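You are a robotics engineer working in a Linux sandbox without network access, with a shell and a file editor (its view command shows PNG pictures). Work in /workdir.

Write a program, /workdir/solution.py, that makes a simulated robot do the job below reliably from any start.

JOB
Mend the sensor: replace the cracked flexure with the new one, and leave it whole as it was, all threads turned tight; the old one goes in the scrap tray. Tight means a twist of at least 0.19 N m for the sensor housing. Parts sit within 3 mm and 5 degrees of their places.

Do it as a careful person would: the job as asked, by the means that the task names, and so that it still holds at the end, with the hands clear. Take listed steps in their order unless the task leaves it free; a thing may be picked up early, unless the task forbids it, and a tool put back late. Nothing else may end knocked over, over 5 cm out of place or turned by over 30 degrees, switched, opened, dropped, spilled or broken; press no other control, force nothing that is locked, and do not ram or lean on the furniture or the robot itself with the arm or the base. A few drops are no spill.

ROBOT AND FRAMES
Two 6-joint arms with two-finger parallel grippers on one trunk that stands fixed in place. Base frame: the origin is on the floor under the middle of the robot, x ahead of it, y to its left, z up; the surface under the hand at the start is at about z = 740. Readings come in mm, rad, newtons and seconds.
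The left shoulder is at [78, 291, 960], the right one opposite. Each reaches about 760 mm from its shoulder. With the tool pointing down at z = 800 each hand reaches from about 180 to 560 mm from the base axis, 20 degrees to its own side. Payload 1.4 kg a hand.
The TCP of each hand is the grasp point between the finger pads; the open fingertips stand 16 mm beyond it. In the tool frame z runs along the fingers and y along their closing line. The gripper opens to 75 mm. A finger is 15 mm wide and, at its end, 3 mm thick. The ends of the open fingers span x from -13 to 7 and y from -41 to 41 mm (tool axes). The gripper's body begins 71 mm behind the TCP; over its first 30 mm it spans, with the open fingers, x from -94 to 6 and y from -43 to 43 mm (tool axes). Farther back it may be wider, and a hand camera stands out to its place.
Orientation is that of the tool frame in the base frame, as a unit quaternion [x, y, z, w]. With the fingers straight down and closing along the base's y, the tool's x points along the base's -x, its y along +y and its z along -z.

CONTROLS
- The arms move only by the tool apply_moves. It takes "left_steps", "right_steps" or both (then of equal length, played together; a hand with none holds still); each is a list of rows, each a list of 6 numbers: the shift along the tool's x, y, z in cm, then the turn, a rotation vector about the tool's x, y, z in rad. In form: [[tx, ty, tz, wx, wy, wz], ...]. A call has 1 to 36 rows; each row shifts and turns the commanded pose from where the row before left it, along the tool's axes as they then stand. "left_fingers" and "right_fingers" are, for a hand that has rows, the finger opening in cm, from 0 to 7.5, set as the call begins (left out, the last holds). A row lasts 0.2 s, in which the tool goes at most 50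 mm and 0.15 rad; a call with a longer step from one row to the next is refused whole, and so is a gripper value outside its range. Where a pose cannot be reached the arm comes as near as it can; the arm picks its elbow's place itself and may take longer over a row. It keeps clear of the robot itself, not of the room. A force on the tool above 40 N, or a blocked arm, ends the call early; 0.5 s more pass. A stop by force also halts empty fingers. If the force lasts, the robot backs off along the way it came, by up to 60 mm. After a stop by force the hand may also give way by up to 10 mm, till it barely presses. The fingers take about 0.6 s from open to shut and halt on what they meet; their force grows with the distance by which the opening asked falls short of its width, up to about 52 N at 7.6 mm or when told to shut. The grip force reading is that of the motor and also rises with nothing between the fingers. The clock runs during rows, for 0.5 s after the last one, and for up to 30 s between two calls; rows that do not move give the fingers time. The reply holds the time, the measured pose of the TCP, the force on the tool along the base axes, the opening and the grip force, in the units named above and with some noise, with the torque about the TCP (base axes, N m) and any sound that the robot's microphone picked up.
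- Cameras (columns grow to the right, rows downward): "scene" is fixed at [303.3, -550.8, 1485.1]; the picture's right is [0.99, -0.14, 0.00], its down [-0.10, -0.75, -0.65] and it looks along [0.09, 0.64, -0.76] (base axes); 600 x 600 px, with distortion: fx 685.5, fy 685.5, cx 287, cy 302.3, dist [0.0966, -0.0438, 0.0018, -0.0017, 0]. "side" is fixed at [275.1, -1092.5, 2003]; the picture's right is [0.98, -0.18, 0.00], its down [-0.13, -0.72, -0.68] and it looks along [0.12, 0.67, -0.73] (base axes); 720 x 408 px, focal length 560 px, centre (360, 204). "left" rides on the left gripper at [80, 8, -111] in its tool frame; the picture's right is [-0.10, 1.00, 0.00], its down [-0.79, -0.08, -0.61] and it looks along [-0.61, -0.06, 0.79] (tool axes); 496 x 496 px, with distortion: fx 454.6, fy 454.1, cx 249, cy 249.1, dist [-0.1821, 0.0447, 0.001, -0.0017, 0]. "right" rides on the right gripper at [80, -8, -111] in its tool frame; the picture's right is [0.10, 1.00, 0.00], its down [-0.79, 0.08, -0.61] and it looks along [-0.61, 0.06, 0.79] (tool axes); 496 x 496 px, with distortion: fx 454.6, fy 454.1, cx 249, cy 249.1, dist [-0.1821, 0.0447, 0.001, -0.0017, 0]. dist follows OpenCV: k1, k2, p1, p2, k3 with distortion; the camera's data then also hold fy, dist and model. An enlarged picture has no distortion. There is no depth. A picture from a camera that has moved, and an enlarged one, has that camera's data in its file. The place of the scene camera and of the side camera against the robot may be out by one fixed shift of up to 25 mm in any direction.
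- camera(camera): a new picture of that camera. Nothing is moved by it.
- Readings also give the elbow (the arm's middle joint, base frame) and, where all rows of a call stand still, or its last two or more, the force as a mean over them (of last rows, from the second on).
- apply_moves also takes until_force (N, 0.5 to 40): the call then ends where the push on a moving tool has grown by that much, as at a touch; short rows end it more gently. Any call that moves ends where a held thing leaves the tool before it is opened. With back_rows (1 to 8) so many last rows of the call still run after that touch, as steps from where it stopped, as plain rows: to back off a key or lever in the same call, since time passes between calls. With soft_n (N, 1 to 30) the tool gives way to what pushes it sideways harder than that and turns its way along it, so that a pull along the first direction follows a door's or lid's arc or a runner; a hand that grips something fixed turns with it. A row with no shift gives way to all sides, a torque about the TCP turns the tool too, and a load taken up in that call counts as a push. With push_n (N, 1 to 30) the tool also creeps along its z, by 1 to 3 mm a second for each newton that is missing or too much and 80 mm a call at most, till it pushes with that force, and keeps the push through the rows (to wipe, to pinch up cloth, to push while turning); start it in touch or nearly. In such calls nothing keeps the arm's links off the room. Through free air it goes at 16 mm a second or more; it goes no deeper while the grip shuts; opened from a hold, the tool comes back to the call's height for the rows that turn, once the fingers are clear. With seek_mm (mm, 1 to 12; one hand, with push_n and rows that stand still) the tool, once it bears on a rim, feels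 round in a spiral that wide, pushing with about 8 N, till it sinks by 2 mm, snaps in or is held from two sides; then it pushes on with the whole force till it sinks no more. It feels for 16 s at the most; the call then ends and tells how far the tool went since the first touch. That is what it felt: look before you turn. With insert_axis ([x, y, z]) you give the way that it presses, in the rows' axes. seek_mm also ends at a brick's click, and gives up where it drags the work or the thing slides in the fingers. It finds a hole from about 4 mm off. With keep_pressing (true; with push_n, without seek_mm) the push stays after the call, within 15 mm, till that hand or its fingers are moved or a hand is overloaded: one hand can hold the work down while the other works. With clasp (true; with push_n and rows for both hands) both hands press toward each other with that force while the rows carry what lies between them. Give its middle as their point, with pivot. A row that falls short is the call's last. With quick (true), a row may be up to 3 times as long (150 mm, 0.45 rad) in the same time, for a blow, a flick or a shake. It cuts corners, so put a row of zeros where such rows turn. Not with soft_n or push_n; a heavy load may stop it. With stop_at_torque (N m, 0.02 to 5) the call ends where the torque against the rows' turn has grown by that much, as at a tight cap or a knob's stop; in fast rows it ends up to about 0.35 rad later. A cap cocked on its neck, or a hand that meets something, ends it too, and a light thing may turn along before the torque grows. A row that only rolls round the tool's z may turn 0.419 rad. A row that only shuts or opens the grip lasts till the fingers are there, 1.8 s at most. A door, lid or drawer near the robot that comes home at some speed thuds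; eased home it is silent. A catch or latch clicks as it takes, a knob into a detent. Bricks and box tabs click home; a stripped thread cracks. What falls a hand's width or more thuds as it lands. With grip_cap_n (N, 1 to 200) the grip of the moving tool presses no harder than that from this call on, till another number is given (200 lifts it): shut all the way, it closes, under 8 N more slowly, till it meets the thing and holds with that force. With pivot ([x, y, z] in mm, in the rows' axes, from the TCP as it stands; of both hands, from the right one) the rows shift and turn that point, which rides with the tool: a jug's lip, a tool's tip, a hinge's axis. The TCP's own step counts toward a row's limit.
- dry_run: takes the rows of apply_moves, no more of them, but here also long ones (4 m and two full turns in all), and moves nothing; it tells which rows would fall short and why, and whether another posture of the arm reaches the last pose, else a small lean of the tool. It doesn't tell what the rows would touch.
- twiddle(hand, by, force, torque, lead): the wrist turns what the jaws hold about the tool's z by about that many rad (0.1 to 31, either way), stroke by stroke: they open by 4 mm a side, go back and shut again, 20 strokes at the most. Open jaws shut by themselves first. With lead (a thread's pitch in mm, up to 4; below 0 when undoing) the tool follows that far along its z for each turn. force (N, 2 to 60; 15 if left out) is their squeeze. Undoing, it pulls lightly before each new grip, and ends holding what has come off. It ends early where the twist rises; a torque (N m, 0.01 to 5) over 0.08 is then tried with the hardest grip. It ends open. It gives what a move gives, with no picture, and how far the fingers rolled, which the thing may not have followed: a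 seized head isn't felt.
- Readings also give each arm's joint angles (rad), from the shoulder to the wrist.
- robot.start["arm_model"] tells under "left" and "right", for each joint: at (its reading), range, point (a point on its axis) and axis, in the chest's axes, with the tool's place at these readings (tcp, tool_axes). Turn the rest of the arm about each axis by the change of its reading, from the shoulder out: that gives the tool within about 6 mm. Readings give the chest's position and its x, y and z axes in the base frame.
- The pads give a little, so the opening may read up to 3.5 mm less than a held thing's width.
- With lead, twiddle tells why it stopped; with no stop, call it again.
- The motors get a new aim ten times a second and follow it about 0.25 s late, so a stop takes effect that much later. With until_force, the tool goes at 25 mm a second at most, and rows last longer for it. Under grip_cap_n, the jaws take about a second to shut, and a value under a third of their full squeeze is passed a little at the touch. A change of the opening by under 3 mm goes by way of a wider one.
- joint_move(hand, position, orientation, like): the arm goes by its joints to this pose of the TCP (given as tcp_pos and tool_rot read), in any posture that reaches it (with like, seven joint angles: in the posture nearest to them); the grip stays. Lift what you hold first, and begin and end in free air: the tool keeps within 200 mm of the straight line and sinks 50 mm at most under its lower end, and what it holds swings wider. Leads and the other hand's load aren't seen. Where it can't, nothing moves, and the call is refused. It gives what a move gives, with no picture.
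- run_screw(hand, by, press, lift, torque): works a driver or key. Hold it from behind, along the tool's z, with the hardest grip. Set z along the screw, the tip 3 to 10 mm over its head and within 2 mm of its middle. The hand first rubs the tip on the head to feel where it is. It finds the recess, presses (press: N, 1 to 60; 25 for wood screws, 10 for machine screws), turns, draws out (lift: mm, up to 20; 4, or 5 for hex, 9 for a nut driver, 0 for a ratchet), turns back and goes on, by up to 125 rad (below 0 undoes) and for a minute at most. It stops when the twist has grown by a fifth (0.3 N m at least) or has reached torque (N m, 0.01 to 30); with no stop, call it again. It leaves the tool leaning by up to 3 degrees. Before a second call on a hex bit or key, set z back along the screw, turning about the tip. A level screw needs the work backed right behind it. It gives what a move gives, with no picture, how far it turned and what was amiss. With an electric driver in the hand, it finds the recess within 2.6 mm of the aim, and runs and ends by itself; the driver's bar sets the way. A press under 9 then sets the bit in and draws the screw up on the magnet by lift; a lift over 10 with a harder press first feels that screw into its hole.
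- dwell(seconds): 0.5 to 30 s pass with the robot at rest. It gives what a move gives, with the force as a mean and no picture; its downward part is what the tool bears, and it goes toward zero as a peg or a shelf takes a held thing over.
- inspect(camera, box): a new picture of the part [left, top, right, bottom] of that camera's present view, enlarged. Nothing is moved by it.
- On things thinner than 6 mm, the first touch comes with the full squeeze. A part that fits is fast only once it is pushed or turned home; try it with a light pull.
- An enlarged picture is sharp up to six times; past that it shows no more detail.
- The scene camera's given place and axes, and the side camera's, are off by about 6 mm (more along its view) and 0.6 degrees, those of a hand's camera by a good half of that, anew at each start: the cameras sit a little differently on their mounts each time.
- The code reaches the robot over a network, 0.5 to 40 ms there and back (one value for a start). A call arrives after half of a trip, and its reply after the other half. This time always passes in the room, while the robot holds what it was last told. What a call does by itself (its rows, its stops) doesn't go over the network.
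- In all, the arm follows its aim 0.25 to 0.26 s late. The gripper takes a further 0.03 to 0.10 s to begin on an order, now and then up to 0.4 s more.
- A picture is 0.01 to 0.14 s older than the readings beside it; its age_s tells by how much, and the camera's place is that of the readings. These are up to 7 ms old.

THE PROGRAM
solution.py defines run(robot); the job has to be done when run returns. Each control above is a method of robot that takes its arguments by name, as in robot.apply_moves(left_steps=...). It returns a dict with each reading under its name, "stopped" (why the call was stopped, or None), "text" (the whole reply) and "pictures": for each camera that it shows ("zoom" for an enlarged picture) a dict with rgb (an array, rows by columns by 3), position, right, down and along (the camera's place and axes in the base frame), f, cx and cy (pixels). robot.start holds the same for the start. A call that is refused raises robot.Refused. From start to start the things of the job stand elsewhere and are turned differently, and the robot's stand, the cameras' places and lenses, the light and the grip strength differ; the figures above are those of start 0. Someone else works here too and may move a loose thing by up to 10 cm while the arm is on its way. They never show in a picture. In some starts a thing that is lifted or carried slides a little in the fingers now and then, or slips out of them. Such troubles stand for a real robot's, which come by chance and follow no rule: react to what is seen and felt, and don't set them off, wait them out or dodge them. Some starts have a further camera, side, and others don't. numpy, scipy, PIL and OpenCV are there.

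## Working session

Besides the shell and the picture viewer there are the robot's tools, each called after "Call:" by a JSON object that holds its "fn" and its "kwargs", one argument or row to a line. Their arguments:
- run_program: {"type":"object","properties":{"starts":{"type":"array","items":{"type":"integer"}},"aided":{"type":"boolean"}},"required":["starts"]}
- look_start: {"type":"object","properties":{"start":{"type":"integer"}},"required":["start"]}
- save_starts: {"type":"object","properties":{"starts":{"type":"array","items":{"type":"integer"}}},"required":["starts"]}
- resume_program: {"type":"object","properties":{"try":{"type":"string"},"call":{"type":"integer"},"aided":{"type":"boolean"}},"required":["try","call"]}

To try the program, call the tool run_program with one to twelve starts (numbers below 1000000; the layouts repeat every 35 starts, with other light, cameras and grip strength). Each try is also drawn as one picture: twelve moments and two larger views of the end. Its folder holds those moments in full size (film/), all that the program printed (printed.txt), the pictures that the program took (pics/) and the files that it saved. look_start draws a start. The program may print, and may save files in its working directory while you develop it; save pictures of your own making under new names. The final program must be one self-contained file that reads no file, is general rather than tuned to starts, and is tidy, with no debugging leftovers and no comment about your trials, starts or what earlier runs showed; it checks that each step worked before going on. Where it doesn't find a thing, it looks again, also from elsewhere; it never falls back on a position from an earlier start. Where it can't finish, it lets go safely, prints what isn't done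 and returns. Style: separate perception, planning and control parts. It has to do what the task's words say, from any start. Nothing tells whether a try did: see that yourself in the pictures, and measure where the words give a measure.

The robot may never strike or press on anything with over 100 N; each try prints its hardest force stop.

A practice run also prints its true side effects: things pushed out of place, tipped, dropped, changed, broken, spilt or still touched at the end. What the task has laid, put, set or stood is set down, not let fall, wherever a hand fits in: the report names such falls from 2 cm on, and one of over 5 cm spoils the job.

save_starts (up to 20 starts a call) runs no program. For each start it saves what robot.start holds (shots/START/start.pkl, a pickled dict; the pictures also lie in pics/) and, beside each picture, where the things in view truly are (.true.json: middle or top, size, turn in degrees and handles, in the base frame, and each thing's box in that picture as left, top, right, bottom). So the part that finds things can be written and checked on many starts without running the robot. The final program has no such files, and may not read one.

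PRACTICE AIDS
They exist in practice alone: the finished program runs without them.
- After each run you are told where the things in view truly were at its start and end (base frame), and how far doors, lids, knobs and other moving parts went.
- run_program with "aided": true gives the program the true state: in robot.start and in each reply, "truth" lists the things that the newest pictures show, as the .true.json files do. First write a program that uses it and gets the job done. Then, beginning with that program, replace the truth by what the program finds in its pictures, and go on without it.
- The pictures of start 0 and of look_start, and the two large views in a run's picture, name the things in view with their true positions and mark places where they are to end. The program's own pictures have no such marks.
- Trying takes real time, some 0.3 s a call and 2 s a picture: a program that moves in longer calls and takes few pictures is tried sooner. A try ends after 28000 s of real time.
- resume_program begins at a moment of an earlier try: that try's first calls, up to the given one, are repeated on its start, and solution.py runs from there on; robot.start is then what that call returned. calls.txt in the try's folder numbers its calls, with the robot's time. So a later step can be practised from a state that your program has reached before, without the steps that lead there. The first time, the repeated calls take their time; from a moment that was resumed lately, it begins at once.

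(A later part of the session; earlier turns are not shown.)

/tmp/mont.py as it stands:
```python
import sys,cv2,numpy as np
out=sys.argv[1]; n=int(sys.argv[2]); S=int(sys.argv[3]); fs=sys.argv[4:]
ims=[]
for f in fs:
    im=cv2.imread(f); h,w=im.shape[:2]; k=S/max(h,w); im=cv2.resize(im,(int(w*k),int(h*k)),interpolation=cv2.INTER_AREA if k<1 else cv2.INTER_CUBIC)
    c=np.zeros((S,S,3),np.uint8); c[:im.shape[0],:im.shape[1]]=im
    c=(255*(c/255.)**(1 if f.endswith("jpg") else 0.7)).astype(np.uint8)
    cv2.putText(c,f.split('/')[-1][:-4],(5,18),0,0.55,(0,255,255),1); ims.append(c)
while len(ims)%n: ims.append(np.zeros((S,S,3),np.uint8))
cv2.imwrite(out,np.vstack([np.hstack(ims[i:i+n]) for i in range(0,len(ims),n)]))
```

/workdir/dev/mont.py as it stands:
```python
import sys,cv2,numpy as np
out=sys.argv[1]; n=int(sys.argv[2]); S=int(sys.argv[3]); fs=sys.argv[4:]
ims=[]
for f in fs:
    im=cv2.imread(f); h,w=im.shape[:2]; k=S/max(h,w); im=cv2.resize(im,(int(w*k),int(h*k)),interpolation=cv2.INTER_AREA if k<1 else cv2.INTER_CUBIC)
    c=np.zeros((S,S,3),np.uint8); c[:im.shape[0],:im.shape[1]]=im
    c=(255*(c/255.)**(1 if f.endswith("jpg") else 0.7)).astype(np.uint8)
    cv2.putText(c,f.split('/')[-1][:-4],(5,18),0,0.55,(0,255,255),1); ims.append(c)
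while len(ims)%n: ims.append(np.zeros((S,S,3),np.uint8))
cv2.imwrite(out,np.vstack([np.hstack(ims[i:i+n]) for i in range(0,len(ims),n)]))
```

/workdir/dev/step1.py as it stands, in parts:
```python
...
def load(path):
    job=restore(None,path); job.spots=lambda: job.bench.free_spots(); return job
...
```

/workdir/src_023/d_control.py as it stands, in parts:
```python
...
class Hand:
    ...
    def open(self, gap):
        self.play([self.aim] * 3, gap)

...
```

```bash
cd /workdir; sed -n 1,270p src/c_vision.py
```

```text
# ====================================================================== perception

class View:
    """A picture with its lens; place is the camera's pose in the work frame."""

    def __init__(self, picture):
        self.rgb = np.asarray(picture["rgb"])
        self.size = np.array(self.rgb.shape[1::-1])
        axes = np.array([picture["right"], picture["down"], picture["along"]], float).T
        self.place = pose(picture["position"], rot(rotvec(axes)))
        self.focal = np.array([picture["f"], picture.get("fy", picture["f"])], float)
        self.centre = np.array([picture["cx"], picture["cy"]], float) - 0.5
        self.dist = np.array(picture.get("dist", [0] * 5), float)
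        self.image = balanced(cv2.GaussianBlur(np.sqrt(self.rgb.astype(np.float32) / 255), (0, 0), 0.7))
        self.ground = np.median(self.image[:self.size[1] // 2:4, ::4], (0, 1))
        self.blocked = np.zeros(self.rgb.shape[:2], np.uint8)

    def pixels(self, Q):
        """Pixels of points in the camera's frame."""
        depth = np.maximum(Q[..., 2], 1e-3)
        x, y = Q[..., 0] / depth, Q[..., 1] / depth
        r = np.minimum(x * x + y * y, 1.2)
        k1, k2, p1, p2, k3 = self.dist
        gain = 1 + r * (k1 + r * (k2 + r * k3))
        bent = [x * gain + 2 * p1 * x * y + p2 * (r + 2 * x * x), y * gain + p1 * (r + 2 * y * y) + 2 * p2 * x * y]
        return np.clip(np.stack(bent, -1) * self.focal + self.centre, -2e4, 2e4)

    def project(self, points):
        """Pixels of points in the work frame."""
        return self.pixels(apply(inv(self.place), points))

    def shows(self, uv):
        """Which pixels lie in the picture and are not blocked."""
        inside = (uv > 3).all(-1) & (uv < self.size - 4).all(-1)
        ij = np.clip(np.round(uv), 0, self.size - 1).astype(int)
        return inside & (self.blocked[ij[..., 1], ij[..., 0]] == 0)

    def block(self, points):
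        """Rule out the part of the picture that a convex body with these corners covers."""
        cv2.fillConvexPoly(self.blocked, cv2.convexHull(self.project(points).astype(np.int32)), 1)

    def without(self, bodies):
        """The same view with these bodies blocked too, as far as they lie ahead of the camera."""
        view = copy.copy(self)
        view.blocked = self.blocked.copy()
        for points in bodies:
            if apply(inv(self.place), points)[:, 2].min() > 20:
                view.block(points)
        return view

    def aim_at(self, z):
        """The point at height z in the middle of the picture's upper half."""
        way = self.place[:3, :3] @ [0, -0.15, 1]
        return self.place[:3, 3] + way * (z - self.place[2, 3]) / min(way[2], -0.5)

    def sample(self, uv):
        uv = uv.astype(np.float32)
        return cv2.remap(self.image, uv[..., 0], uv[..., 1], cv2.INTER_LINEAR, borderMode=cv2.BORDER_REPLICATE)

    def from_above(self, centre, half, step):
        """The level through centre, redrawn as seen from above: its points, their colours, which are seen."""
        ticks = np.arange(-(half // step), half // step + 1) * step
        points = np.stack(np.meshgrid(ticks, ticks, [0], indexing="ij"), -1)[:, :, 0] + np.asarray(centre, float)
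        uv = self.project(points)
        return points, self.sample(uv), self.shows(uv)

    def edge_near(self, uv, normals, polarity, reach):
        """Distance along each normal to the best edge, and that edge's contrast."""
        count = int(np.ceil(reach * 2)) + 3
        steps = np.arange(-count, count + 1) * 0.5
        grid, along = uv[:, None] + steps[None, :, None] * normals[:, None], normals[:, None, ::-1] * [-1, 1]
        profile = sum(self.sample(grid + a * along) for a in (-1.5, 0, 1.5)) / 3
        slope, steps = profile[:, 2:] - profile[:, :-2], steps[1:-1]
        size = np.where(slope.sum(2) * polarity[:, None] < 0, 0, np.linalg.norm(slope, axis=2) / np.sqrt(3))
        peak = np.zeros(size.shape, bool)
        peak[:, 1:-1] = (size[:, 1:-1] >= size[:, :-2]) & (size[:, 1:-1] > size[:, 2:])
        best = np.argmax(peak * size * np.exp(-(steps / reach) ** 2), 1).clip(1, len(steps) - 2)
        rows = np.arange(len(best))
        a, b, c = size[rows, best - 1], size[rows, best], size[rows, best + 1]
        between = np.clip(0.25 * (a - c) / np.minimum(a - 2 * b + c, -1e-9), -0.5, 0.5)
        return steps[best] + between, b * peak[rows, best]


# ---- edge models: each maps the eye, in the model's frame, to edge points, their outward
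# normals and their polarity (1: brighter outside, 0: either)

def edge_set(groups):
    """Join groups of (points, normals, polarity, which of them count)."""
    return (np.vstack([P[keep] for P, _, _, keep in groups]), np.vstack([N[keep] for _, N, _, keep in groups]),
            np.concatenate([np.full(int(keep.sum()), float(sign)) for _, _, sign, keep in groups]))


def round_model(solids, marks=(), screens=(), boxes=()):
    """Cylinders with marks on them; screens hide edges, boxes are dark against the table."""
    rims = {}
    for solid in solids:
        for z in solid.rims():
            rims.setdefault((round(solid.radius / 2 - 0.1), round(z)), round_mark(solid.radius - 0.05, z, solid.xy))
    level, out = joined([*rims.values(), *marks])

    def model(eye):
        P, N = joined([(level, across(level, out, eye)), *(solid.sides(eye) for solid in solids)])
        groups = [(P, N, 0, in_sight(P, eye, solids, -0.45) & in_sight(P, eye, screens, 0.2))]
        for box in boxes:
            P, N = box.outline(eye)
            others = [*solids, *screens, *(b for b in boxes if b is not box)]
            groups.append((P, N, 1, in_sight(P, eye, others, 1.5, np.inf)))
        return edge_set(groups)
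    return model


def base_model(tower, unsure=()):
    """The base with the parts on it; the unsure ones only hide what lies behind them."""
    sure = [part for part in tower if part not in unsure]
    screens = [Cylinder(solid.radius + 1, solid.low, solid.high + 6) for solid in stacked(list(unsure), 0)[0]]
    solids, marks = stacked(sure, 0) if HOUSING not in unsure else ([], [])
    return round_model([COLLAR, *([] if HOUSING in tower else PINS), *solids], marks, [BOSS, *screens], PLATE)


FINGER_EDGES = [((3.9, 0, 16), (-3.5, 0, 16), 5, (0, -1, 0)), ((-6.2, 0, 14.8), (-20.9, 0, -2.4), 16, (0, -1, 0)),
                ((6, 3.27, 12.9), (6, 7.3, -9.2), 12, (0, 1, 0)), ((5.6, 0.8, 16.2), (5.8, 1.8, 16.4), 3, (0, 0, 1))]
FINGER_HULLS = [[(7, -0.5, 17.5), (-6, -0.5, 17.5), (7, 3.6, 17.5), (7, 9, -13), (7, -0.5, -13), (-31, -0.5, -13)],
                [(7, 8.5, -11), (7, -0.5, -11), (-29, -0.5, -11), (7, 33, -62), (7, -0.5, -62), (-72, -0.5, -62)]]
PALM = [(x, y, z) for x in (-90, 8) for y in (-50, 50) for z in (-62, -70)]


def on_finger(points, gap, side):
    return (np.asarray(points, float) + [0, gap / 2, 0]) * [1, side, 1]


def finger_model(gap):
    def model(eye):
        groups = []
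        for side, (a, b, count, out) in itertools.product((-1, 1), FINGER_EDGES):
            P = on_finger(np.linspace(a, b, count), gap, side)
            N = unit(np.cross(P[-1] - P[0], P - eye))
            groups.append((P, N * np.sign(N @ (np.array(out) * [1, side, 1]))[:, None], 1, np.ones(count, bool)))
        return edge_set(groups)
    return model


def block_gripper(view, tool, gap):
    for side, hull in itertools.product((-1, 1), FINGER_HULLS):
        view.block(apply(tool, on_finger(hull, gap, side)))
    view.block(apply(tool, PALM))


# ---- fitting a model to a picture

def spread(*deviations):
    return np.diag(np.square(deviations))


def turned(doubt, R):
    """The covariance of three shifts and three turns, in the axes that R leads to."""
    axes = np.kron(np.eye(2), R)
    return axes @ doubt @ axes.T


class Fit:
    """Pose T of a model in the work frame, found by drawing its edges onto the picture's.

    The guess holds with the covariance doubt (three shifts, three turns about the point pivot,
    in the model's axes). share tells how many of the edges in view were found.
    """

    def __init__(self, view, model, guess, doubt, reaches, pivot=(0, 0, 0), start=np.zeros(6)):
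        pivot, prior, camera = np.array(pivot, float), np.linalg.inv(doubt), inv(view.place)
        self.T, self.share, self.count, self.cov = self.stepped(guess, start, pivot), 0.0, 0, doubt
        slack = max(0.8, 0.33 * view.focal[0] / max(50.0, norm(apply(camera @ guess, pivot))))
        for reach in np.array(reaches) * slack / 0.8:
            P, uv, normals, polarity = self.edges(view, model)
            if len(P) < 12:
                return
            shift, contrast = view.edge_near(uv, normals, polarity, reach)
            found, trust = uv + shift[:, None] * normals, np.clip((contrast - 0.004) / 0.016, 0, 1)
            for scale in np.maximum(reach * np.array([0.5, 0.4, 0.3]), 0.6 * slack):
                local = camera @ self.T
                Q = apply(local, P)
                uv = view.pixels(Q)
                miss = ((found - uv) * normals).sum(1)
                G = ((view.pixels(Q + 0.01 * local[:3, :3].T[:, None]) - uv) * normals).sum(2).T / 0.01
                J, weight = np.c_[G, np.cross(P - pivot, G)], trust / (1 + (miss / scale) ** 2) ** 2 / scale ** 2
                drift = inv(guess) @ self.T
                H = J.T @ (J * weight[:, None]) + prior
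                pull = prior @ np.r_[apply(drift, pivot) - pivot, rotvec(drift[:3, :3])]
                self.T = self.stepped(self.T, np.linalg.solve(H, J.T @ (weight * miss) - pull), pivot)
        good = (np.abs(((found - view.project(apply(self.T, P))) * normals).sum(1)) < 1.3 * slack) & (trust > 0.15)
        self.points, self.good = P, good
        if pull @ doubt @ pull < 30:
            self.share, self.count, self.cov = good.mean(), int(good.sum()), np.linalg.inv(H)

    @staticmethod
    def stepped(T, step, pivot):
        return T @ pose(step[:3] + pivot, rot(step[3:])) @ pose(-pivot)

    def holds(self, share, count):
        return self.share >= share and self.count >= count

    @property
    def merit(self):
        return self.count * self.share ** 2

    def edges(self, view, model):
        local = inv(view.place) @ self.T
        P, N, polarity = model(inv(local)[:3, 3])
        Q, M = apply(local, P), N @ local[:3, :3].T
        uv = view.pixels(Q)
        normals = unit(view.pixels(Q + 0.1 * unit(np.cross(M, Q))) - uv)[:, ::-1] * [1, -1]
        normals *= np.sign(((view.pixels(Q + 0.1 * M) - uv) * normals).sum(1))[:, None]
        seen = view.shows(uv) & (Q[:, 2] > 10)
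        return P[seen], uv[seen], normals[seen], polarity[seen]


NARROW, WIDE = (4, 3, 2, 1.5, 1.5), (14, 10, 7, 5, 3, 2, 1.5, 1.5)


def best_of(fits):
    return max(fits, key=lambda fit: fit.merit, default=None)


def best_fit(view, model, guess, doubt, pivot=(0, 0, 0), tries=8, enough=0.85, credit=lambda T: 1.0):
    """Fit from the guess and from poses scattered round it, until one explains the picture well.

    credit rates a pose by other signs than the edges.
    """
    rng, best = np.random.default_rng(0), None
    scattered = ((WIDE[1:], 0.7 * rng.multivariate_normal(np.zeros(6), doubt)) for _ in range(tries))
    for reaches, start in [(NARROW, np.zeros(6)), (WIDE, np.zeros(6)), *scattered]:
        if start.any() and best.share > enough:
            break
        fit = Fit(view, model, guess, doubt, reaches, pivot, start)
        fit.share *= credit(fit.T)
        best = best_of([best or fit, fit])
    return best


def fit_mount(view, mount, gap):
    """The tool as its own camera sees it, from the outline of the open fingers."""
    doubt, tool = spread(4, 4, 4, 0.003, 0.003, 0.003), view.place @ inv(mount)
    return best_of([Fit(view, finger_model(gap), tool, doubt, WIDE[2:], mount[:3, 3], np.r_[shift, 0, 0, 0])
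                    for shift in itertools.product((-5, 0, 5), (-4, 0, 4), (-4, 4))])


# ---- colours

TABLE_HUES = (0.12, -0.19)


def hues(colours):
    """log(red / green) and log(blue / green)."""
    level = np.log(colours ** 2 + 0.008)
    return level[..., 0] - level[..., 1], level[..., 2] - level[..., 1]


def balanced(image):
    """The picture without its colour cast, which the table shows."""
    red, blue = hues(image)
    table = (np.abs(red - TABLE_HUES[0]) < 0.3) & (np.abs(blue - TABLE_HUES[1]) < 0.3) & (image.mean(2) > 0.45)
    if table.mean() < 0.05:
        return image
    cast = np.array([np.median(red[table]) - TABLE_HUES[0], 0, np.median(blue[table]) - TABLE_HUES[1]])
    return image * np.exp(-cast / 2).astype(np.float32)


def coloured(colours, name):
    red, blue = hues(colours)
    kinds = {"red": red > 0.65, "blue": (red < -0.2) & (blue > 0.1), "green": (red < -0.12) & (blue <= 0.1),
```

```bash
cd /workdir; sed -n 271,540p src/c_vision.py; cat src/z_debug.py
```

```text
             "warm": (red > 0.12) & (red <= 0.65) & (blue < -0.38)}
    return kinds[name] if name in kinds else ~np.any(list(kinds.values()), 0)


def colour_share(view, points, name):
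    uv = view.project(points)
    uv = uv[view.shows(uv)]
    return coloured(view.sample(uv[None])[0], name).mean() if len(uv) > 3 else np.nan


def skin(part, eye):
    """Points of a part that show its colour from eye, in its own frame."""
    if part is STYLUS:
        return circle(1.5, 8) + RUBY.centre
    ends = [circle(part.body.radius - 2.5, 40) + z * UP for z in (0, part.height) if part.pinned or z == 0]
    points = np.vstack([circle(part.body.radius, 60) + part.middle, *ends])
    return points[in_sight(points, eye, part.solids, -0.45)]


def colours_match(view, pile, T):
    """Whether each part of the pile shows its colour, were the pile at T."""
    eye = apply(inv(T), view.place[:3, 3])
    if pile.foot is STYLUS:
        shaft = apply(T, np.outer(np.arange(36, 80, 2), UP))
        return likeness(view, STYLUS, T) > 0.85 and colour_share(view, shaft, "plain") > 0.5
    for part in pile.parts:
        rise = (part.seat - pile.foot.seat) * UP
        points = skin(part, eye - rise) + rise
        if colour_share(view, apply(T, points[in_sight(points, eye, pile.solids, -0.45)]), part.colour) < 0.25:
            return False
    if pile.foot is HOUSING:
        return lid_matches(view, T, eye)
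    return abs(unit(eye - pile.foot.middle)[2]) > 0.25  # seen edge-on, a ring looks like any block


def striking(view, colours, name):
    """Which colours are of this kind and unlike the table's."""
    return coloured(colours, name) & (np.linalg.norm(colours - view.ground, axis=-1) > 0.07)


def likeness(view, part, T):
    """From 0 to 1: how much more the part's colour shows on it than just outside its outline, were it at T."""
    def share(points):
        uv = view.project(apply(T, points))
        return striking(view, view.sample(uv[None])[0], part.colour)[view.shows(uv)].sum() / max(view.shows(uv).sum(), 4)

    eye, solid = apply(inv(T), view.place[:3, 3]), RUBY if part is STYLUS else part.body
    P, N = RUBY.sides(eye) if part is STYLUS else round_model([solid])(eye)[:2]
    outside = P + 2.5 * N
    return 0.5 + (share(skin(part, eye)) - share(outside[in_sight(outside, eye, [solid], 1.0, np.inf)])) / 2


def lid_matches(view, T, eye):
    """Whether an end of the housing shows, and is pale if it is the lid, or blue or dark if it is the mouth."""
    lid = eye[2] > HOUSING.middle[2]
    face = circle(17, 24) + lid * HOUSING.height * UP
    uv = view.project(apply(T, face))
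    if unit(eye - face.mean(0))[2] * (1 if lid else -1) < 0.15 or view.shows(uv).sum() < 8:
        return False
    colours = view.sample(uv[view.shows(uv)][None])[0]
    pale = (hues(colours)[0] > -0.3) & (colours.mean(1) > 0.3)
    return (pale == lid).mean() > 0.7


# ---- finding things from a rough idea of where they are

def peaks(score, count, spacing):
    """Indices of the highest, well separated values in a stack of maps."""
    top, found = score.max(0), []
    for _ in range(count):
        i, j = np.unravel_index(np.argmax(top), top.shape)
        found.append((int(np.argmax(score[:, i, j])), i, j, top[i, j]))
        top[max(0, i - spacing):i + spacing, max(0, j - spacing):j + spacing] = -np.inf
    return found


def match_outline(view, mark, centre, half, yaws=(0.0,), step=1.0, count=4):
    """Places and yaws near centre at which the picture has edges like the level outline mark."""
    (P, out), centre = mark, np.array(centre, float)
    pad, bins = int(np.abs(P[:, :2]).max() * 1.42 / step) + 2, 12
    points, colours, seen = view.from_above(centre + P[0, 2] * UP, half + pad * step, step)
    slopes = np.stack([cv2.Sobel(colours, cv2.CV_32F, k, 1 - k) for k in (0, 1)], -1) / 8
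    slopes = np.take_along_axis(slopes, np.linalg.norm(slopes, axis=3).argmax(2)[..., None, None], 2)[:, :, 0]
    size, angle = np.linalg.norm(slopes, axis=2), np.arctan2(slopes[..., 1], slopes[..., 0])
    size = size / (size + 0.012) * cv2.erode(seen.astype(np.uint8), np.ones((3, 3)))
    maps = [cv2.GaussianBlur((size * np.cos(2 * (angle - k * np.pi / bins))).astype(np.float32), (0, 0), 0.6)
            for k in range(bins)]
    maps = [(m + cv2.dilate(m, np.ones((3, 3)))) / 2 for m in maps]
    width = len(points) - 2 * pad
    score = np.zeros((len(yaws), width, width), np.float32)
    for k, yaw in enumerate(yaws):
        cells = np.round(P @ rot(yaw * UP).T / step).astype(int) + pad
        kinds = np.round((np.arctan2(out[:, 1], out[:, 0]) + yaw) * bins / np.pi).astype(int) % bins
        for (i, j, _), kind in zip(cells, kinds):
            score[k] += maps[kind][i:i + width, j:j + width]
    return [(upright([*points[i + pad, j + pad, :2], centre[2]], yaws[k]), value / len(P))
            for k, i, j, value in peaks(score, count, int(6 / step) + 1) if value / len(P) > 0.08]


def match_patch(view, colour, size, z, centre, half, step=3.0):
    """Pose on the table of a rectangle of this colour near centre, and how well it matches."""
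    points, colours, seen = view.from_above([*centre[:2], z], half + max(size), step)
    votes = np.where(coloured(colours, colour), 1, -1).astype(np.float32) * seen
    ticks = np.arange(-int(norm(size) / step) - 5, int(norm(size) / step) + 6) * step
    cells = np.stack(np.meshgrid(ticks, ticks, indexing="ij"), -1)
    yaws, score = np.arange(0, np.pi / 2 if size[0] == size[1] else np.pi, np.pi / 36), []
    for yaw in yaws:
        excess = (np.abs(cells @ rot(yaw * UP)[:2, :2]) - size).max(-1)
        kernel = np.where(excess < 0, 1, np.where(excess < 15, -1, 0)).astype(np.float32)
        score.append(cv2.filter2D(votes, -1, kernel / np.abs(kernel).sum(), borderType=cv2.BORDER_CONSTANT))
    k, i, j, value = peaks(np.array(score), 1, 1)[0]
    return upright([*points[i, j, :2], TABLE], yaws[k]), value


def find_base(view, tower, yaws, unsure=()):
    """The sensor's base anywhere in the picture, though the camera's place is only roughly known."""
    points, colours, seen = view.from_above([*view.aim_at(TABLE)[:2], TABLE + 12], 380, 4.0)
    if not seen.any():
        return None
    light = colours.mean(2)
    dark = cv2.blur(((light < 0.8 * np.median(light[seen])) & seen).astype(np.float32), (25, 25))
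    around = cv2.blur(((light < 0.8 * np.median(light[seen])) & seen).astype(np.float32), (45, 45))
    model, fits = base_model(tower, unsure), []
    for _, i, j, _ in peaks((dark - around)[None], 3, 20):
        found = [match for dz in (-14, 0, 14) for match in match_outline(
            view, polygon_mark(PLATE_OUTLINE, 8, 4), slid(view, points[i, j], TABLE + dz), 56, yaws, 2.0, 1)]
        for T, _ in sorted(found, key=lambda match: -match[1])[:2]:
            fits.append(best_fit(view, model, T, spread(6, 6, 10, 0.06, 0.06, 0.06), tries=5))
        if fits and best_of(fits).share > 0.8 and best_of(fits).count > 150:
            break
    return best_of(fits)


def slid(view, point, z):
    """The point at height z on the same line of sight."""
    eye = view.place[:3, 3]
    return eye + (point - eye) * (z - eye[2]) / (point[2] - eye[2])


def screens_of(pile, depth):
    """What hides the foot of a pile that sits so deep in its place."""
    return [Cylinder(SOCKET.radius, 0, depth)] if pile.foot is STYLUS and depth else []


def fit_pile(view, pile, T, doubt, screens=(), tries=6):
    """Refine the pose T of a pile; doubt is given in the work frame's axes.

    In a stack, the gauge board's green band tells the rings' edges apart.
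    """
    def credit(T):
        if GAUGE not in pile.parts or len(pile.parts) == 1:
            return 1.0
        out, height = circle(1.0, 40), GAUGE.seat - pile.foot.seat
        out = out[out @ unit(apply(inv(T), view.place[:3, 3])) > 0.25]
        band = np.vstack([out * GAUGE.body.radius + (height + z) * UP for z in (3, 9)])
        return 0.55 + 0.6 * np.nan_to_num(colour_share(view, apply(T, band), "green"), nan=0.75)

    model = round_model(pile.solids, pile.marks, screens)
    return best_fit(view, model, T, turned(doubt, T[:3, :3].T), pile.foot.middle, tries, credit=credit)


def find_standing(view, pile, centre, half, lean, yaw):
    """Fits of a pile that stands within half of centre, its yaw given as near to yaw as its symmetry lets."""
    top = pile.parts[-1]
    face, rise = top.body, top.seat - pile.foot.seat
    rim = round_mark(face.radius - 0.2, face.high + rise)
    pattern = joined([rim, *((P + rise * UP, out) for P, out in top.marks if P[0, 2] > 0)])
    yaws = yaw + np.arange(-12, 12) * np.pi / 24 if top.pinned else (yaw,)
    for rough, _ in match_outline(view, rim if top.pinned else pattern, centre, half, count=3 if half < 60 else 8):
        for T, _ in match_outline(view, pattern, rough[:3, 3], 3, yaws, count=1):
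            crosswise = spun(T, wrap(yaw_of(T) + np.pi / 2 - yaw, np.pi) + yaw - yaw_of(T))
            for guess in [T, crosswise] if top.pinned else [T, top.overturned(T)] if top is HOUSING else [T]:
                if colours_match(view, pile, guess):
                    yield fit_pile(view, pile, guess, spread(4, 4, 5, lean, lean, 0.1), tries=2)


def find_lying(view, pile, centre, half):
    """Fits of a part that lies on its side or leans, tried in all directions round each patch of its colour."""
    part = pile.foot
    size, count, lean = (5, 48, 0.05) if part is STYLUS else (35, 8, 0.2) if part.pinned else (35, 24, 0.05)
    leaning = [pose(z * UP) @ part.tilted(angle) for z, angle in ((18, 0.4), (27, 0.8), (30, 1.15)) if part.pinned]
    points, colours, seen = view.from_above([*centre[:2], TABLE + part.body.radius], half, 1.5)
    votes = (striking(view, colours, part.colour) & seen).astype(np.float32)
    score = cv2.blur(votes, (size, size)) - cv2.blur(votes, (3 * size, 3 * size))
    for _, i, j, value in peaks(score[None], 3, 2 * size):
        rough = []
        for stance, turn in itertools.product([part.prone, *leaning], range(count * (value > 0.2))):
            T = upright([*points[i, j, :2], TABLE], turn * 2 * np.pi / count) @ stance
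            spot = apply(T, skin(part, apply(inv(T), view.place[:3, 3])).mean(0))
            T = pose(slid(view, points[i, j], spot[2]) - spot) @ T
            rough.append(fit_pile(view, pile, T, spread(7, 7, 5, lean, lean, 4 / count), tries=0))
        rough = ranked(view, part, [fit for fit in rough if colours_match(view, pile, fit.T)])
        for fit, turn in itertools.product(rough[:3], np.arange(6 if part.pinned else 1) * np.pi / 6):
            yield fit_pile(view, pile, spun(fit.T, turn), spread(4, 4, 5, 0.12, 0.12, 0.12), tries=4 * (turn == 0))


def ranked(view, part, fits):
    return sorted(fits, key=lambda fit: -fit.merit * likeness(view, part, fit.T) ** 4)


def right_way_up(view, pile, fit):
    """The fit of a fallen gauge board, turned over if the face in view bears no gauges."""
    gauges = np.array([[*corners.mean(0), GAUGE.height] for corners in GAUGES])
    if pile.foot is GAUGE and colour_share(view, apply(fit.T, gauges), "green") > 0.7:
        return fit_pile(view, pile, GAUGE.overturned(fit.T), spread(1, 1, 2, 0.03, 0.03, 0.03), tries=0)
    return fit


def find_pile(view, pile, centre, half, yaw=0.0):
    """A pile within half of centre; a fallen one may also lie on other parts, lean on them or lie on its side."""
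    fits, heights = [], (2, 13, 24) if pile.fallen and pile.foot.pinned else (2,)

    def candidates():
        for z in heights:
            yield from find_standing(view, pile, [*centre[:2], TABLE + z], half, 0.1 + 0.05 * pile.fallen, yaw)
        if pile.fallen and not any(fit.holds(0.78, 60) for fit in fits):
            yield from find_lying(view, pile, centre, half)

    for fit in candidates():
        if colours_match(view, pile, fit.T) and -12 < apply(fit.T, pile.hull())[:, 2].min() - TABLE < 35:
            fits.append(fit)
            if fit.holds(0.85, 60):
                break
    return right_way_up(view, pile, ranked(view, pile.foot, fits)[0]) if fits else None


def fit_spares(view, T, strict=False):
    """Refine the spares board's pose. Its socket must fit if it is in view, and be in view if strict."""
    model = round_model([SOCKET], [round_mark(SOCKET_BORE, SOCKET.high, SOCKET.xy)], boxes=[SPARES])
    fit = best_fit(view, model, T, spread(4, 4, 3, 0.015, 0.015, 0.05), np.r_[SOCKET.xy, SOCKET.high], 4, 0.78)
    if fit.share:
        socket = fit.good[fit.points[:, 2] > SPARES.top + 2]
        fit.share *= socket.sum() >= (25 if strict else min(25, 0.4 * len(socket) - 6))
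    return fit


def fit_tray(view, T):
    """Refine the tray's pose by the outline of its red against the table."""
    box, stencil = Box((-55, -55, 0), (55, 55, TRAY_WALL), 1.0), copy.copy(view)
    red = cv2.morphologyEx(np.clip(hues(view.image)[0], 0.35, 0.85), cv2.MORPH_CLOSE, np.ones((15, 15)))
    stencil.image = cv2.merge([cv2.GaussianBlur(1 - red, (0, 0), 1.0)] * 3)

    def model(eye):
        P, N = box.outline(eye)
        return edge_set([(P, N, 1, np.abs(P[:, :2]).min(1) < 44)])
    doubt = spread(8, 8, 3, 0.015, 0.015, 0.08)
    fit = best_of([Fit(stencil, model, T, doubt, reaches) for reaches in (WIDE, (45, 30, 20, *WIDE))])
    if not colour_share(view, apply(fit.T, circle(42, 40) + TRAY_FLOOR * UP), "red") > 0.6:
        fit.share = 0.0
    return fit


def bare_table(view, centre, half, step):
    """Which cells of a grid round centre the picture shows as plain, empty table."""
    _, colours, seen = view.from_above(centre, half, step)
    colours = cv2.GaussianBlur(colours, (0, 0), 0.6)
    (red, blue), light = hues(colours), np.log(colours.mean(2) + 1e-3)
    beige = seen & (red > 0.02) & (red < 0.4) & (blue < -0.08) & (blue > -0.42)
    if beige.sum() < 100:
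        return beige & False
    alike = np.hypot(red - np.median(red[beige]), blue - np.median(blue[beige])) < 0.1
    smooth = cv2.morphologyEx(light, cv2.MORPH_GRADIENT, np.ones((3, 3))) < 0.08
    return seen & alike & smooth & (light > np.median(light[beige]) - 0.3)


import pickle, os, time
np.set_printoptions(precision=2, suppress=True, linewidth=200)
CALLS = [0]; CLOCK = [0]; DEG = np.array([1, 1, 1, 57.3, 57.3, 57.3]); RESUME = None; T0 = time.time(); SHOWN = [0]
def note(*a):
    with open('log.txt', 'a') as f: f.write(f'[{CALLS[0]} {CLOCK[0]:.0f}s {time.time() - T0:.0f}] ' + ' '.join(f'{x:.2f}' if isinstance(x, (float, np.floating)) else str(x) for x in a).replace('np.float64', '').replace('array', '') + '\n')
def trace(h, aims, options):
    r = h.reply
    extra = [l for l in r.get('text', '').split('\n') if not l.startswith(('time_s', 'left_', 'right_', 'chest', 'left joints', 'right joints', 'truth', 'stops so far', 'stopped in'))]
    with open('trace.txt', 'a') as f:
        f.write(f"[{CALLS[0]} {CLOCK[0]:.0f}s] {h.side[0]} n={len(aims)} {' '.join(f'{k[-7:]}={v:.2g}' for k, v in options.items())} p={h.pose[:3,3].round(1)} lag={(offset(h.aim,h.reading)*DEG).round(1)} yaw={np.degrees(yaw_of(h.pose)):.0f} F={r[h.side+'_force']} T={r[h.side+'_torque']} gap={h.gap} {(r.get('stopped') or '')[:110]} {' | '.join(extra)}\n")
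    if any(extra) : note('  TEXT', ' | '.join(extra)[:300])
class Counted:
    def __init__(s, robot):
        s._r = robot; s.start = robot.start; s.Refused = robot.Refused; s.truth = {}; s.eat(robot.start)
    def eat(s, r):
        for t in r.get('truth') or []:
            if 'centre' in t: s.truth[t['name']] = t
    def __getattr__(s, n):
        def f(**k):
            CALLS[0] += 1; r = getattr(s._r, n)(**k); CLOCK[0] = r.get('time_s', CLOCK[0]); s.eat(r)
            return r
        return f
def truth_of(robot, pile, T, fresh=False):
    if not robot.truth: return ''
    if fresh: robot.camera(camera='scene')
    t = robot.truth.get({'housing': 'sensor housing'}.get(pile.foot.name, pile.foot.name)); S = robot.truth.get('_base')
    if t is None: return ''
    return f"TRUTH {t['centre']} yaw {t['yaw']} tilt {t['tilt']}" + ('' if T is None else f" mine {apply(T, pile.foot.height / 2 * UP).round(1)} yaw {np.degrees(yaw_of(T)):.0f} lean {np.degrees(lean_of(T)):.1f}")
def snapshot(robot, tag):
    r = robot.camera(camera='scene'); show(View(r['pictures']['scene']), tag)
    note('SNAP', [(n, t['centre'], t['tilt']) for n, t in robot.truth.items() if any(k in n for k in ('flex', 'brass', 'gauge', 'pressure', 'housing', 'stylus'))])
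def show(view, tag, *fits):
    os.makedirs('dbg', exist_ok=True); SHOWN[0] += 1
    im = cv2.resize((255 * (view.rgb[:, :, ::-1] / 255.) ** 0.7).astype(np.uint8), None, fx=1.5, fy=1.5, interpolation=cv2.INTER_CUBIC)
    for f in fits:
        if f is None or not hasattr(f, 'points'): continue
        for (u, v), g in zip(view.project(apply(f.T, f.points)), f.good):
            cv2.circle(im, (int(((u + .5) * 1.5 - .5) * 16), int(((v + .5) * 1.5 - .5) * 16)), 13, (0, 255, 0) if g else (0, 0, 255), -1, cv2.LINE_AA, 4)
    cv2.imwrite(f'dbg/{CALLS[0]:04d}_{SHOWN[0]:03d}_{tag}.jpg', im, [1, 85])
def keep(view, tag, **more):
    os.makedirs('views', exist_ok=True); d = dict(view.__dict__); d.pop('image')
    for k in ('rgb', 'blocked'): d[k] = cv2.imencode('.png', d[k])[1]
    pickle.dump((d, more), open(f'views/{CALLS[0]:04d}_{tag}.pkl', 'wb'))
def kept(path):
    d, more = pickle.load(open(path, 'rb')); v = View.__new__(View); v.__dict__.update(d)
    v.rgb, v.blocked = cv2.imdecode(d['rgb'], -1), cv2.imdecode(d['blocked'], -1)
    v.image = balanced(cv2.GaussianBlur(np.sqrt(v.rgb.astype(np.float32) / 255), (0, 0), 0.7)); v.ground = np.median(v.image[:v.size[1] // 2:4, ::4], (0, 1)); return v, more
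PARTS = dict(OLD=OLD, NEW=NEW, SPACER=SPACER, GAUGE=GAUGE, CLAMP=CLAMP, HOUSING=HOUSING, STYLUS=STYLUS)
class _P(pickle.Pickler):
    def persistent_id(s, o):
        if isinstance(o, Counted): return 'robot'
        if isinstance(o, Part): return [k for k, p in PARTS.items() if p is o][0]
        if isinstance(o, type) and globals().get(o.__name__) is o and o.__module__ == Counted.__module__: return o.__name__
def checkpoint(state, tag):
    os.makedirs('states', exist_ok=True)
    for h in state.hands: h.reply = None
    with open(f'states/{tag}.pkl', 'wb') as f: _P(f).dump((CALLS[0], state))
def restore(robot, path):
    class U(pickle.Unpickler):
        def persistent_load(s, k): return robot if k == 'robot' else globals()[k]
    CALLS[0], state = U(open(path, 'rb')).load(); return state
def resumed(robot):
    job = restore(robot, RESUME)
    for h in job.hands:
        if h.side + '_tcp_pos' in robot.start: h.read(robot.start)
    return job

INJECT = {}; SEEN = {}
def inject(job, hand, goal):
    name = hand.load.foot.name; SEEN[name] = SEEN.get(name, 0) + 1
    plan = INJECT[int(abs(job.robot.start['left_tcp_pos'][0]) * 10) % len(INJECT)] if INJECT else {}
    if (name, SEEN[name]) not in plan: return
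    rng = np.random.default_rng(int(abs(goal[0, 3]) * 1000)); hand.start_afresh()
    aims = hand.aims(job.planner.routes(hand, goal)[0]); k = int(len(aims) * rng.uniform(*plan[name, SEEN[name]]))
    pile, gap = hand.load, hand.gap
    hand.play(aims[:max(k, 1)]); hand.load = None
    note('INJECT', name, hand.pose[:3, 3])
    try: hand.play(aims[k:k + 3], gap + 5); hand.play([hand.aim] * 5); hand.close(25)
    finally: hand.load = pile
    raise Trouble('injected drop')
```

```bash
cd /workdir; ls runs | tail -14; cat dev/lg.sh dev/tr.sh; cat dev/lib.py | head -40; ls runs/025_start35; grep -n "TROUBLE\|SNAP\|INJECT" runs/025_start35/log.txt | cut -c1-260 | head -30
```

```text
023_start54
024_start54
025_start35
025_start36
025_start38
025_start39
025_start40
025_start41
025_start44
025_start47
025_start50
025_start51
025_start52
025_start53
#!/bin/bash
# lg.sh run_start [from] [to]
awk -v a=${2:-0} -v b=${3:-99999} '{n=substr($1,2)+0; if (n>=a && n<=b) print}' /workdir/runs/$1/log.txt | grep -v -E "learn|mount|clue|  base|head pan|viewpoint|SNAP" | sed -e 's/brass spacer + gauge board + pressure ring/STACK/g' -e "s/ [0-9]*s [0-9]*\]/]/" -e "s/cracked flexure/OLD/g; s/new flexure/NEW/g; s/brass spacer/S/g; s/gauge board/G/g; s/pressure ring/C/g; s/  */ /g" -e "s/'cracked flexure', 'brass spacer', 'gauge board', 'pressure ring'/OLD+3/" | cut -c1-${W:-210}
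#!/bin/bash
awk -v a=${2:-0} -v b=${3:-99999} '{n=substr($1,2)+0; if (n>=a && n<=b) print}' /workdir/runs/$1/trace.txt | sed -e 's/stopped in row/row/' -e 's/the force on the tool changed by as much as was asked.*/TOUCH/' | cut -c1-${W:-230}
import glob,sys,time,json
for _f in sorted(glob.glob('/workdir/src/*.py')): exec(compile(''.join(l if not l.rstrip().endswith('#F') else '\n' for l in open(_f)),_f,'exec'))
def draw(view,fits,k=1.5):
    im=cv2.resize((255*(view.rgb[:,:,::-1]/255.)**0.7).astype(np.uint8),None,fx=k,fy=k,interpolation=cv2.INTER_CUBIC)
    for f in fits:
        if f is None or not hasattr(f,'points'): continue
        for (u,v),g in zip(view.project(apply(f.T,f.points)),f.good):
            cv2.circle(im,(int(((u+.5)*k-.5)*16),int(((v+.5)*k-.5)*16)),13,(0,255,0) if g else (0,0,255),-1,cv2.LINE_AA,4)
    return im
def sheet(ims,n,S,out='/tmp/m.png'):
    ims=[cv2.resize(i,(S,S),interpolation=cv2.INTER_AREA) for i in ims]
    while len(ims)%n: ims.append(np.zeros((S,S,3),np.uint8))
    cv2.imwrite(out,np.vstack([np.hstack(ims[i:i+n]) for i in range(0,len(ims),n)]))
calls.txt
dbg
film
film.png
log.txt
pics
printed.txt
solution.py
states
trace.txt
views
112:[105 194s 323] INJECT housing [306.58  27.78 882.85]
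113:[108 200s 331] !!! TROUBLE injected drop
114:[109 200s 333] SNAP [('new flexure', [312.0, -195.0, 746.0], 0), ('stylus', [379.0, -125.0, 791.0], 0), ('sensor housing', [261.0, 465.0, 767.0], 90), ('gauge board', [375.0, 40.0, 800.0], 0), ('pressure ring', [375.0, 40.0, 811.0], 0), ('brass spacer', [3
115:[113 205s 341] SNAP [('new flexure', [312.0, -195.0, 746.0], 0), ('stylus', [379.0, -125.0, 791.0], 0), ('sensor housing', [261.0, 465.0, 767.0], 90), ('gauge board', [375.0, 40.0, 800.0], 0), ('pressure ring', [375.0, 40.0, 811.0], 0), ('brass spacer', [3
232:[225 440s 850] !!! TROUBLE the left hand was stopped: stopped in row 14 (left hand): the arm was blocked (forearm on something outside); the commanded pose is now the measured one
330:[321 637s 1218] !!! TROUBLE the left hand was stopped: stopped in row 13 (left hand): the arm was blocked (hand on something outside); the commanded pose is now the measured one
427:[417 822s 1586] !!! TROUBLE the left hand was stopped: stopped in row 14 (left hand): the arm was blocked (hand on something outside); the commanded pose is now the measured one
524:[513 1011s 1889] !!! TROUBLE the left hand was stopped: stopped in row 14 (left hand): the arm was blocked (forearm on something outside); the commanded pose is now the measured one
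622:[609 1199s 2164] !!! TROUBLE the left hand was stopped: stopped in row 14 (left hand): the arm was blocked; the commanded pose is now the measured one
658:[645 1269s 2264] !!! TROUBLE the left hand was stopped: stopped in row 13 (left hand): the force on the tool passed its limit at 40 N (the readings are from after the stop); the commanded pose is now the measured one
749:[729 1432s 2495] !!! TROUBLE not found: housing
807:[783 1536s 2623] !!! TROUBLE the left hand was stopped: stopped in row 17 (left hand): the force on the tool passed its limit at 40 N (the readings are from after the stop); the commanded pose is now the measured one
898:[867 1694s 2851] !!! TROUBLE not found: housing
998:[970 1893s 3120] !!! TROUBLE the left hand was stopped: stopped in row 14 (left hand): the arm was blocked (forearm on something outside); the commanded pose is now the measured one
1123:[1063 2059s 3339] !!! TROUBLE the left hand was stopped: stopped in row 14 (left hand): the arm was blocked (forearm on something outside); the commanded pose is now the measured one
1213:[1129 2183s 3507] !!! TROUBLE the left hand was stopped: it fell short
1217:[1131 2190s 3512] !!! TROUBLE the left hand was stopped: it fell short
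1344:[1221 2353s 3761] !!! TROUBLE not found: housing
```

```bash
cd /workdir; ls shots | tr '\n' ' '; ls shots/0 shots/0/pics; python - <<'E'
import json,glob
for s in sorted(glob.glob('shots/*'),key=lambda p:int(p.split('/')[1])):
    f=glob.glob(s+'/pics/*scene.true.json')
    if not f: continue
    t=json.load(open(f[0]))
    if s.endswith('/0'): print(json.dumps(t)[:3000])
E
```

```text
0 1 10 11 12 13 14 15 16 17 18 19 2 3 4 5 6 7 8 9 shots/0:
pics
start.pkl

shots/0/pics:
000_left.json
000_left.png
000_left.true.json
000_right.json
000_right.png
000_right.true.json
000_scene.json
000_scene.png
000_scene.true.json
000_side.json
000_side.png
000_side.true.json
{"time_s": 0.0, "things": [{"name": "new flexure", "centre": [312.0, -195.0, 746.0], "size": [50.0, 50.0, 12.0], "yaw": 34.0, "tilt": 0, "foot_top_z": [740.0, 752.0], "box": [222, 479, 267, 527]}, {"name": "stylus", "centre": [375.0, 40.0, 821.0], "size": [18.0, 18.0, 91.0], "yaw": -90.0, "tilt": 0, "foot_top_z": [776.0, 867.0], "box": [266, 270, 280, 301]}, {"name": "sensor housing", "centre": [375.0, 40.0, 793.0], "size": [58.0, 58.0, 58.0], "yaw": -90.0, "tilt": 0, "foot_top_z": [764.0, 822.0], "box": [250, 279, 296, 341]}, {"name": "scrap tray", "top": [381.0, 227.0, 744.0], "size": [104.0, 104.0], "yaw": -113.0}, {"name": "green spares board", "centre": [335.0, -125.0, 758.0], "size": [90.0, 170.0, 36.0], "yaw": -90.0, "tilt": 0, "foot_top_z": [740.0, 776.0], "box": [184, 404, 335, 490]}, {"name": "scrap tray", "centre": [381.0, 227.0, 752.0], "size": [110.0, 110.0, 25.0], "yaw": -113.0, "tilt": 0, "foot_top_z": [740.0, 765.0], "box": [216, 201, 303, 269]}, {"name": "pattern projector", "centre": [210.0, -275.0, 771.0], "size": [28.0, 42.0, 50.0], "yaw": -90.0, "tilt": 0, "foot_top_z": [746.0, 796.0], "box":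 [127, 564, 175, 610]}, {"name": "diffuser ring", "centre": [292.0, -282.0, 751.0], "size": [54.0, 54.0, 10.0], "yaw": -90.0, "tilt": 0, "foot_top_z": [746.0, 756.0], "box": [207, 555, 260, 615]}, {"name": "ring light", "centre": [380.0, -282.0, 752.0], "size": [54.0, 54.0, 12.0], "yaw": -90.0, "tilt": 0, "foot_top_z": [746.0, 758.0], "box": [293, 542, 345, 601]}, {"name": "marker ball", "centre": [200.0, -340.0, 761.0], "size": [19.0, 19.0, 30.0], "yaw": -90.0, "tilt": 0, "foot_top_z": [746.0, 776.0]}, {"name": "grey projector board", "centre": [340.0, -320.0, 748.0], "size": [150.0, 330.0, 16.0], "yaw": -90.0, "tilt": 0, "foot_top_z": [740.0, 756.0], "box": [117, 523, 453, 620]}, {"name": "knurled nut", "centre": [255.0, -365.0, 754.0], "size": [27.0, 27.0, 16.0], "yaw": -90.0, "tilt": 0, "foot_top_z": [746.0, 762.0]}, {"name": "spacer", "centre": [310.0, -365.0, 761.0], "size": [18.0, 18.0, 30.0], "yaw": -90.0, "tilt": 0, "foot_top_z": [746.0, 776.0]}, {"name": "camera", "centre": [465.0, -282.0, 766.0], "size": [42.0, 42.0, 40.0], "yaw": -90.0, "tilt": 0, "foot_top_z": [746.0, 786.0], "box": [374, 527, 428, 585]}, {"name": "lens cap", "centre": [385.0, -362.0, 752.0], "size": [41.0, 41.0, 12.0], "yaw": -90.0, "tilt": 0, "foot_top_z": [746.0, 758.0]}, {"name": "long lens", "centre": [465.0, -360.0, 774.0], "size": [34.0, 34.0, 55.0], "yaw": -90.0, "tilt": 0, "foot_top_z": [746.0, 801.0], "box": [409, 606, 444, 619]}]}
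```

```bash
cd /workdir; python dev/mont.py /tmp/m.png 4 480 shots/0/pics/000_side.png shots/1/pics/000_scene.png shots/2/pics/000_scene.png shots/3/pics/000_scene.png shots/5/pics/000_scene.png shots/9/pics/000_scene.png shots/12/pics/000_scene.png shots/16/pics/000_scene.png; grep -h "stopped\|blocked\|limit" runs/025_start35/trace.txt | grep -v "as much as" | cut -c1-260 | head; grep -h "limit\|blocked" runs/025_start51/trace.txt | cut -c1-260
```

```text
[225 440s] l n=15 fingers=7.5 p=[236.1 425.8 897.9] lag=[ 16.7 -28.7  44.8  -1.3  -5.3   0.3] yaw=-8 F=[-2.8, -5.9, -0.9] T=[-0.04, 0.03, 0.04] gap=74.5 stopped in row 14 (left hand): the arm was blocked (forearm on something outside); the commanded pose is no
[321 637s] l n=14 fingers=7.5 p=[223.1 421.1 909.3] lag=[ 12.  -37.1  55.9  -2.8  -5.2   4.5] yaw=-21 F=[-0.7, -2.3, -1.2] T=[-0.04, -0.01, 0.01] gap=74.5 stopped in row 13 (left hand): the arm was blocked (hand on something outside); the commanded pose is now
[417 822s] l n=15 fingers=7.5 p=[233.1 425.8 904.9] lag=[ 13.1 -26.6  51.7  -1.1  -7.3   0.4] yaw=-8 F=[0.5, -1.3, -0.8] T=[-0.02, 0.04, 0.05] gap=74.5 stopped in row 14 (left hand): the arm was blocked (hand on something outside); the commanded pose is now th
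[513 1011s] l n=15 fingers=7.5 p=[235.4 426.1 902.2] lag=[ 15.7 -28.2  49.6  -1.5  -6.7   0.2] yaw=-8 F=[4.2, -4.3, 2.0] T=[-0.06, 0.09, 0.06] gap=74.5 stopped in row 14 (left hand): the arm was blocked (forearm on something outside); the commanded pose is now
[609 1199s] l n=15 fingers=7.5 p=[231.6 425.3 904.8] lag=[ 11.8 -29.4  51.9  -0.8  -6.3   1.1] yaw=-7 F=[2.9, 1.7, 1.0] T=[-0.03, 0.04, -0.03] gap=74.5 stopped in row 14 (left hand): the arm was blocked; the commanded pose is now the measured one the left fore
[645 1269s] l n=16 fingers=7.5 p=[238.2 388.2 955.9] lag=[ 22.3 -64.9 104.3   2.6 -11.4 -13. ] yaw=30 F=[0.0, -1.1, 0.3] T=[-0.05, 0.02, -0.08] gap=74.5 stopped in row 13 (left hand): the force on the tool passed its limit at 40 N (the readings are from after 
[783 1536s] l n=18 fingers=7.5 p=[257.4 395.8 925.4] lag=[ 12.3 -11.7  48.2   3.7  -0.2  -9.7] yaw=76 F=[2.5, 1.5, 1.7] T=[-0.01, 0.02, 0.02] gap=74.5 stopped in row 17 (left hand): the force on the tool passed its limit at 40 N (the readings are from after th
[970 1893s] l n=15 fingers=7.5 p=[225.9 426.  890.3] lag=[  9.4 -25.3  39.1  -1.1  -4.3   0.6] yaw=-8 F=[-0.9, -4.4, -0.6] T=[-0.05, 0.01, -0.01] gap=74.5 stopped in row 14 (left hand): the arm was blocked (forearm on something outside); the commanded pose is 
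[1063 2059s] l n=15 fingers=7.5 p=[227.9 425.7 889.1] lag=[ 10.4 -25.1  38.4  -1.7  -3.2   0.4] yaw=-8 F=[-0.9, -3.8, 1.6] T=[-0.1, 0.1, 0.02] gap=74.5 stopped in row 14 (left hand): the arm was blocked (forearm on something outside); the commanded pose is now
[346 638s] l n=19 fingers=7.5 p=[625.7 237.5 856.4] lag=[-3.   6.3 23.7 -0.  -0.7  1.3] yaw=-5 F=[9.0, -0.6, -0.1] T=[-0.03, -0.01, 0.01] gap=74.6 stopped in row 19 (left hand): the force on the tool passed its limit at 40 N (the readings are from after the 
```

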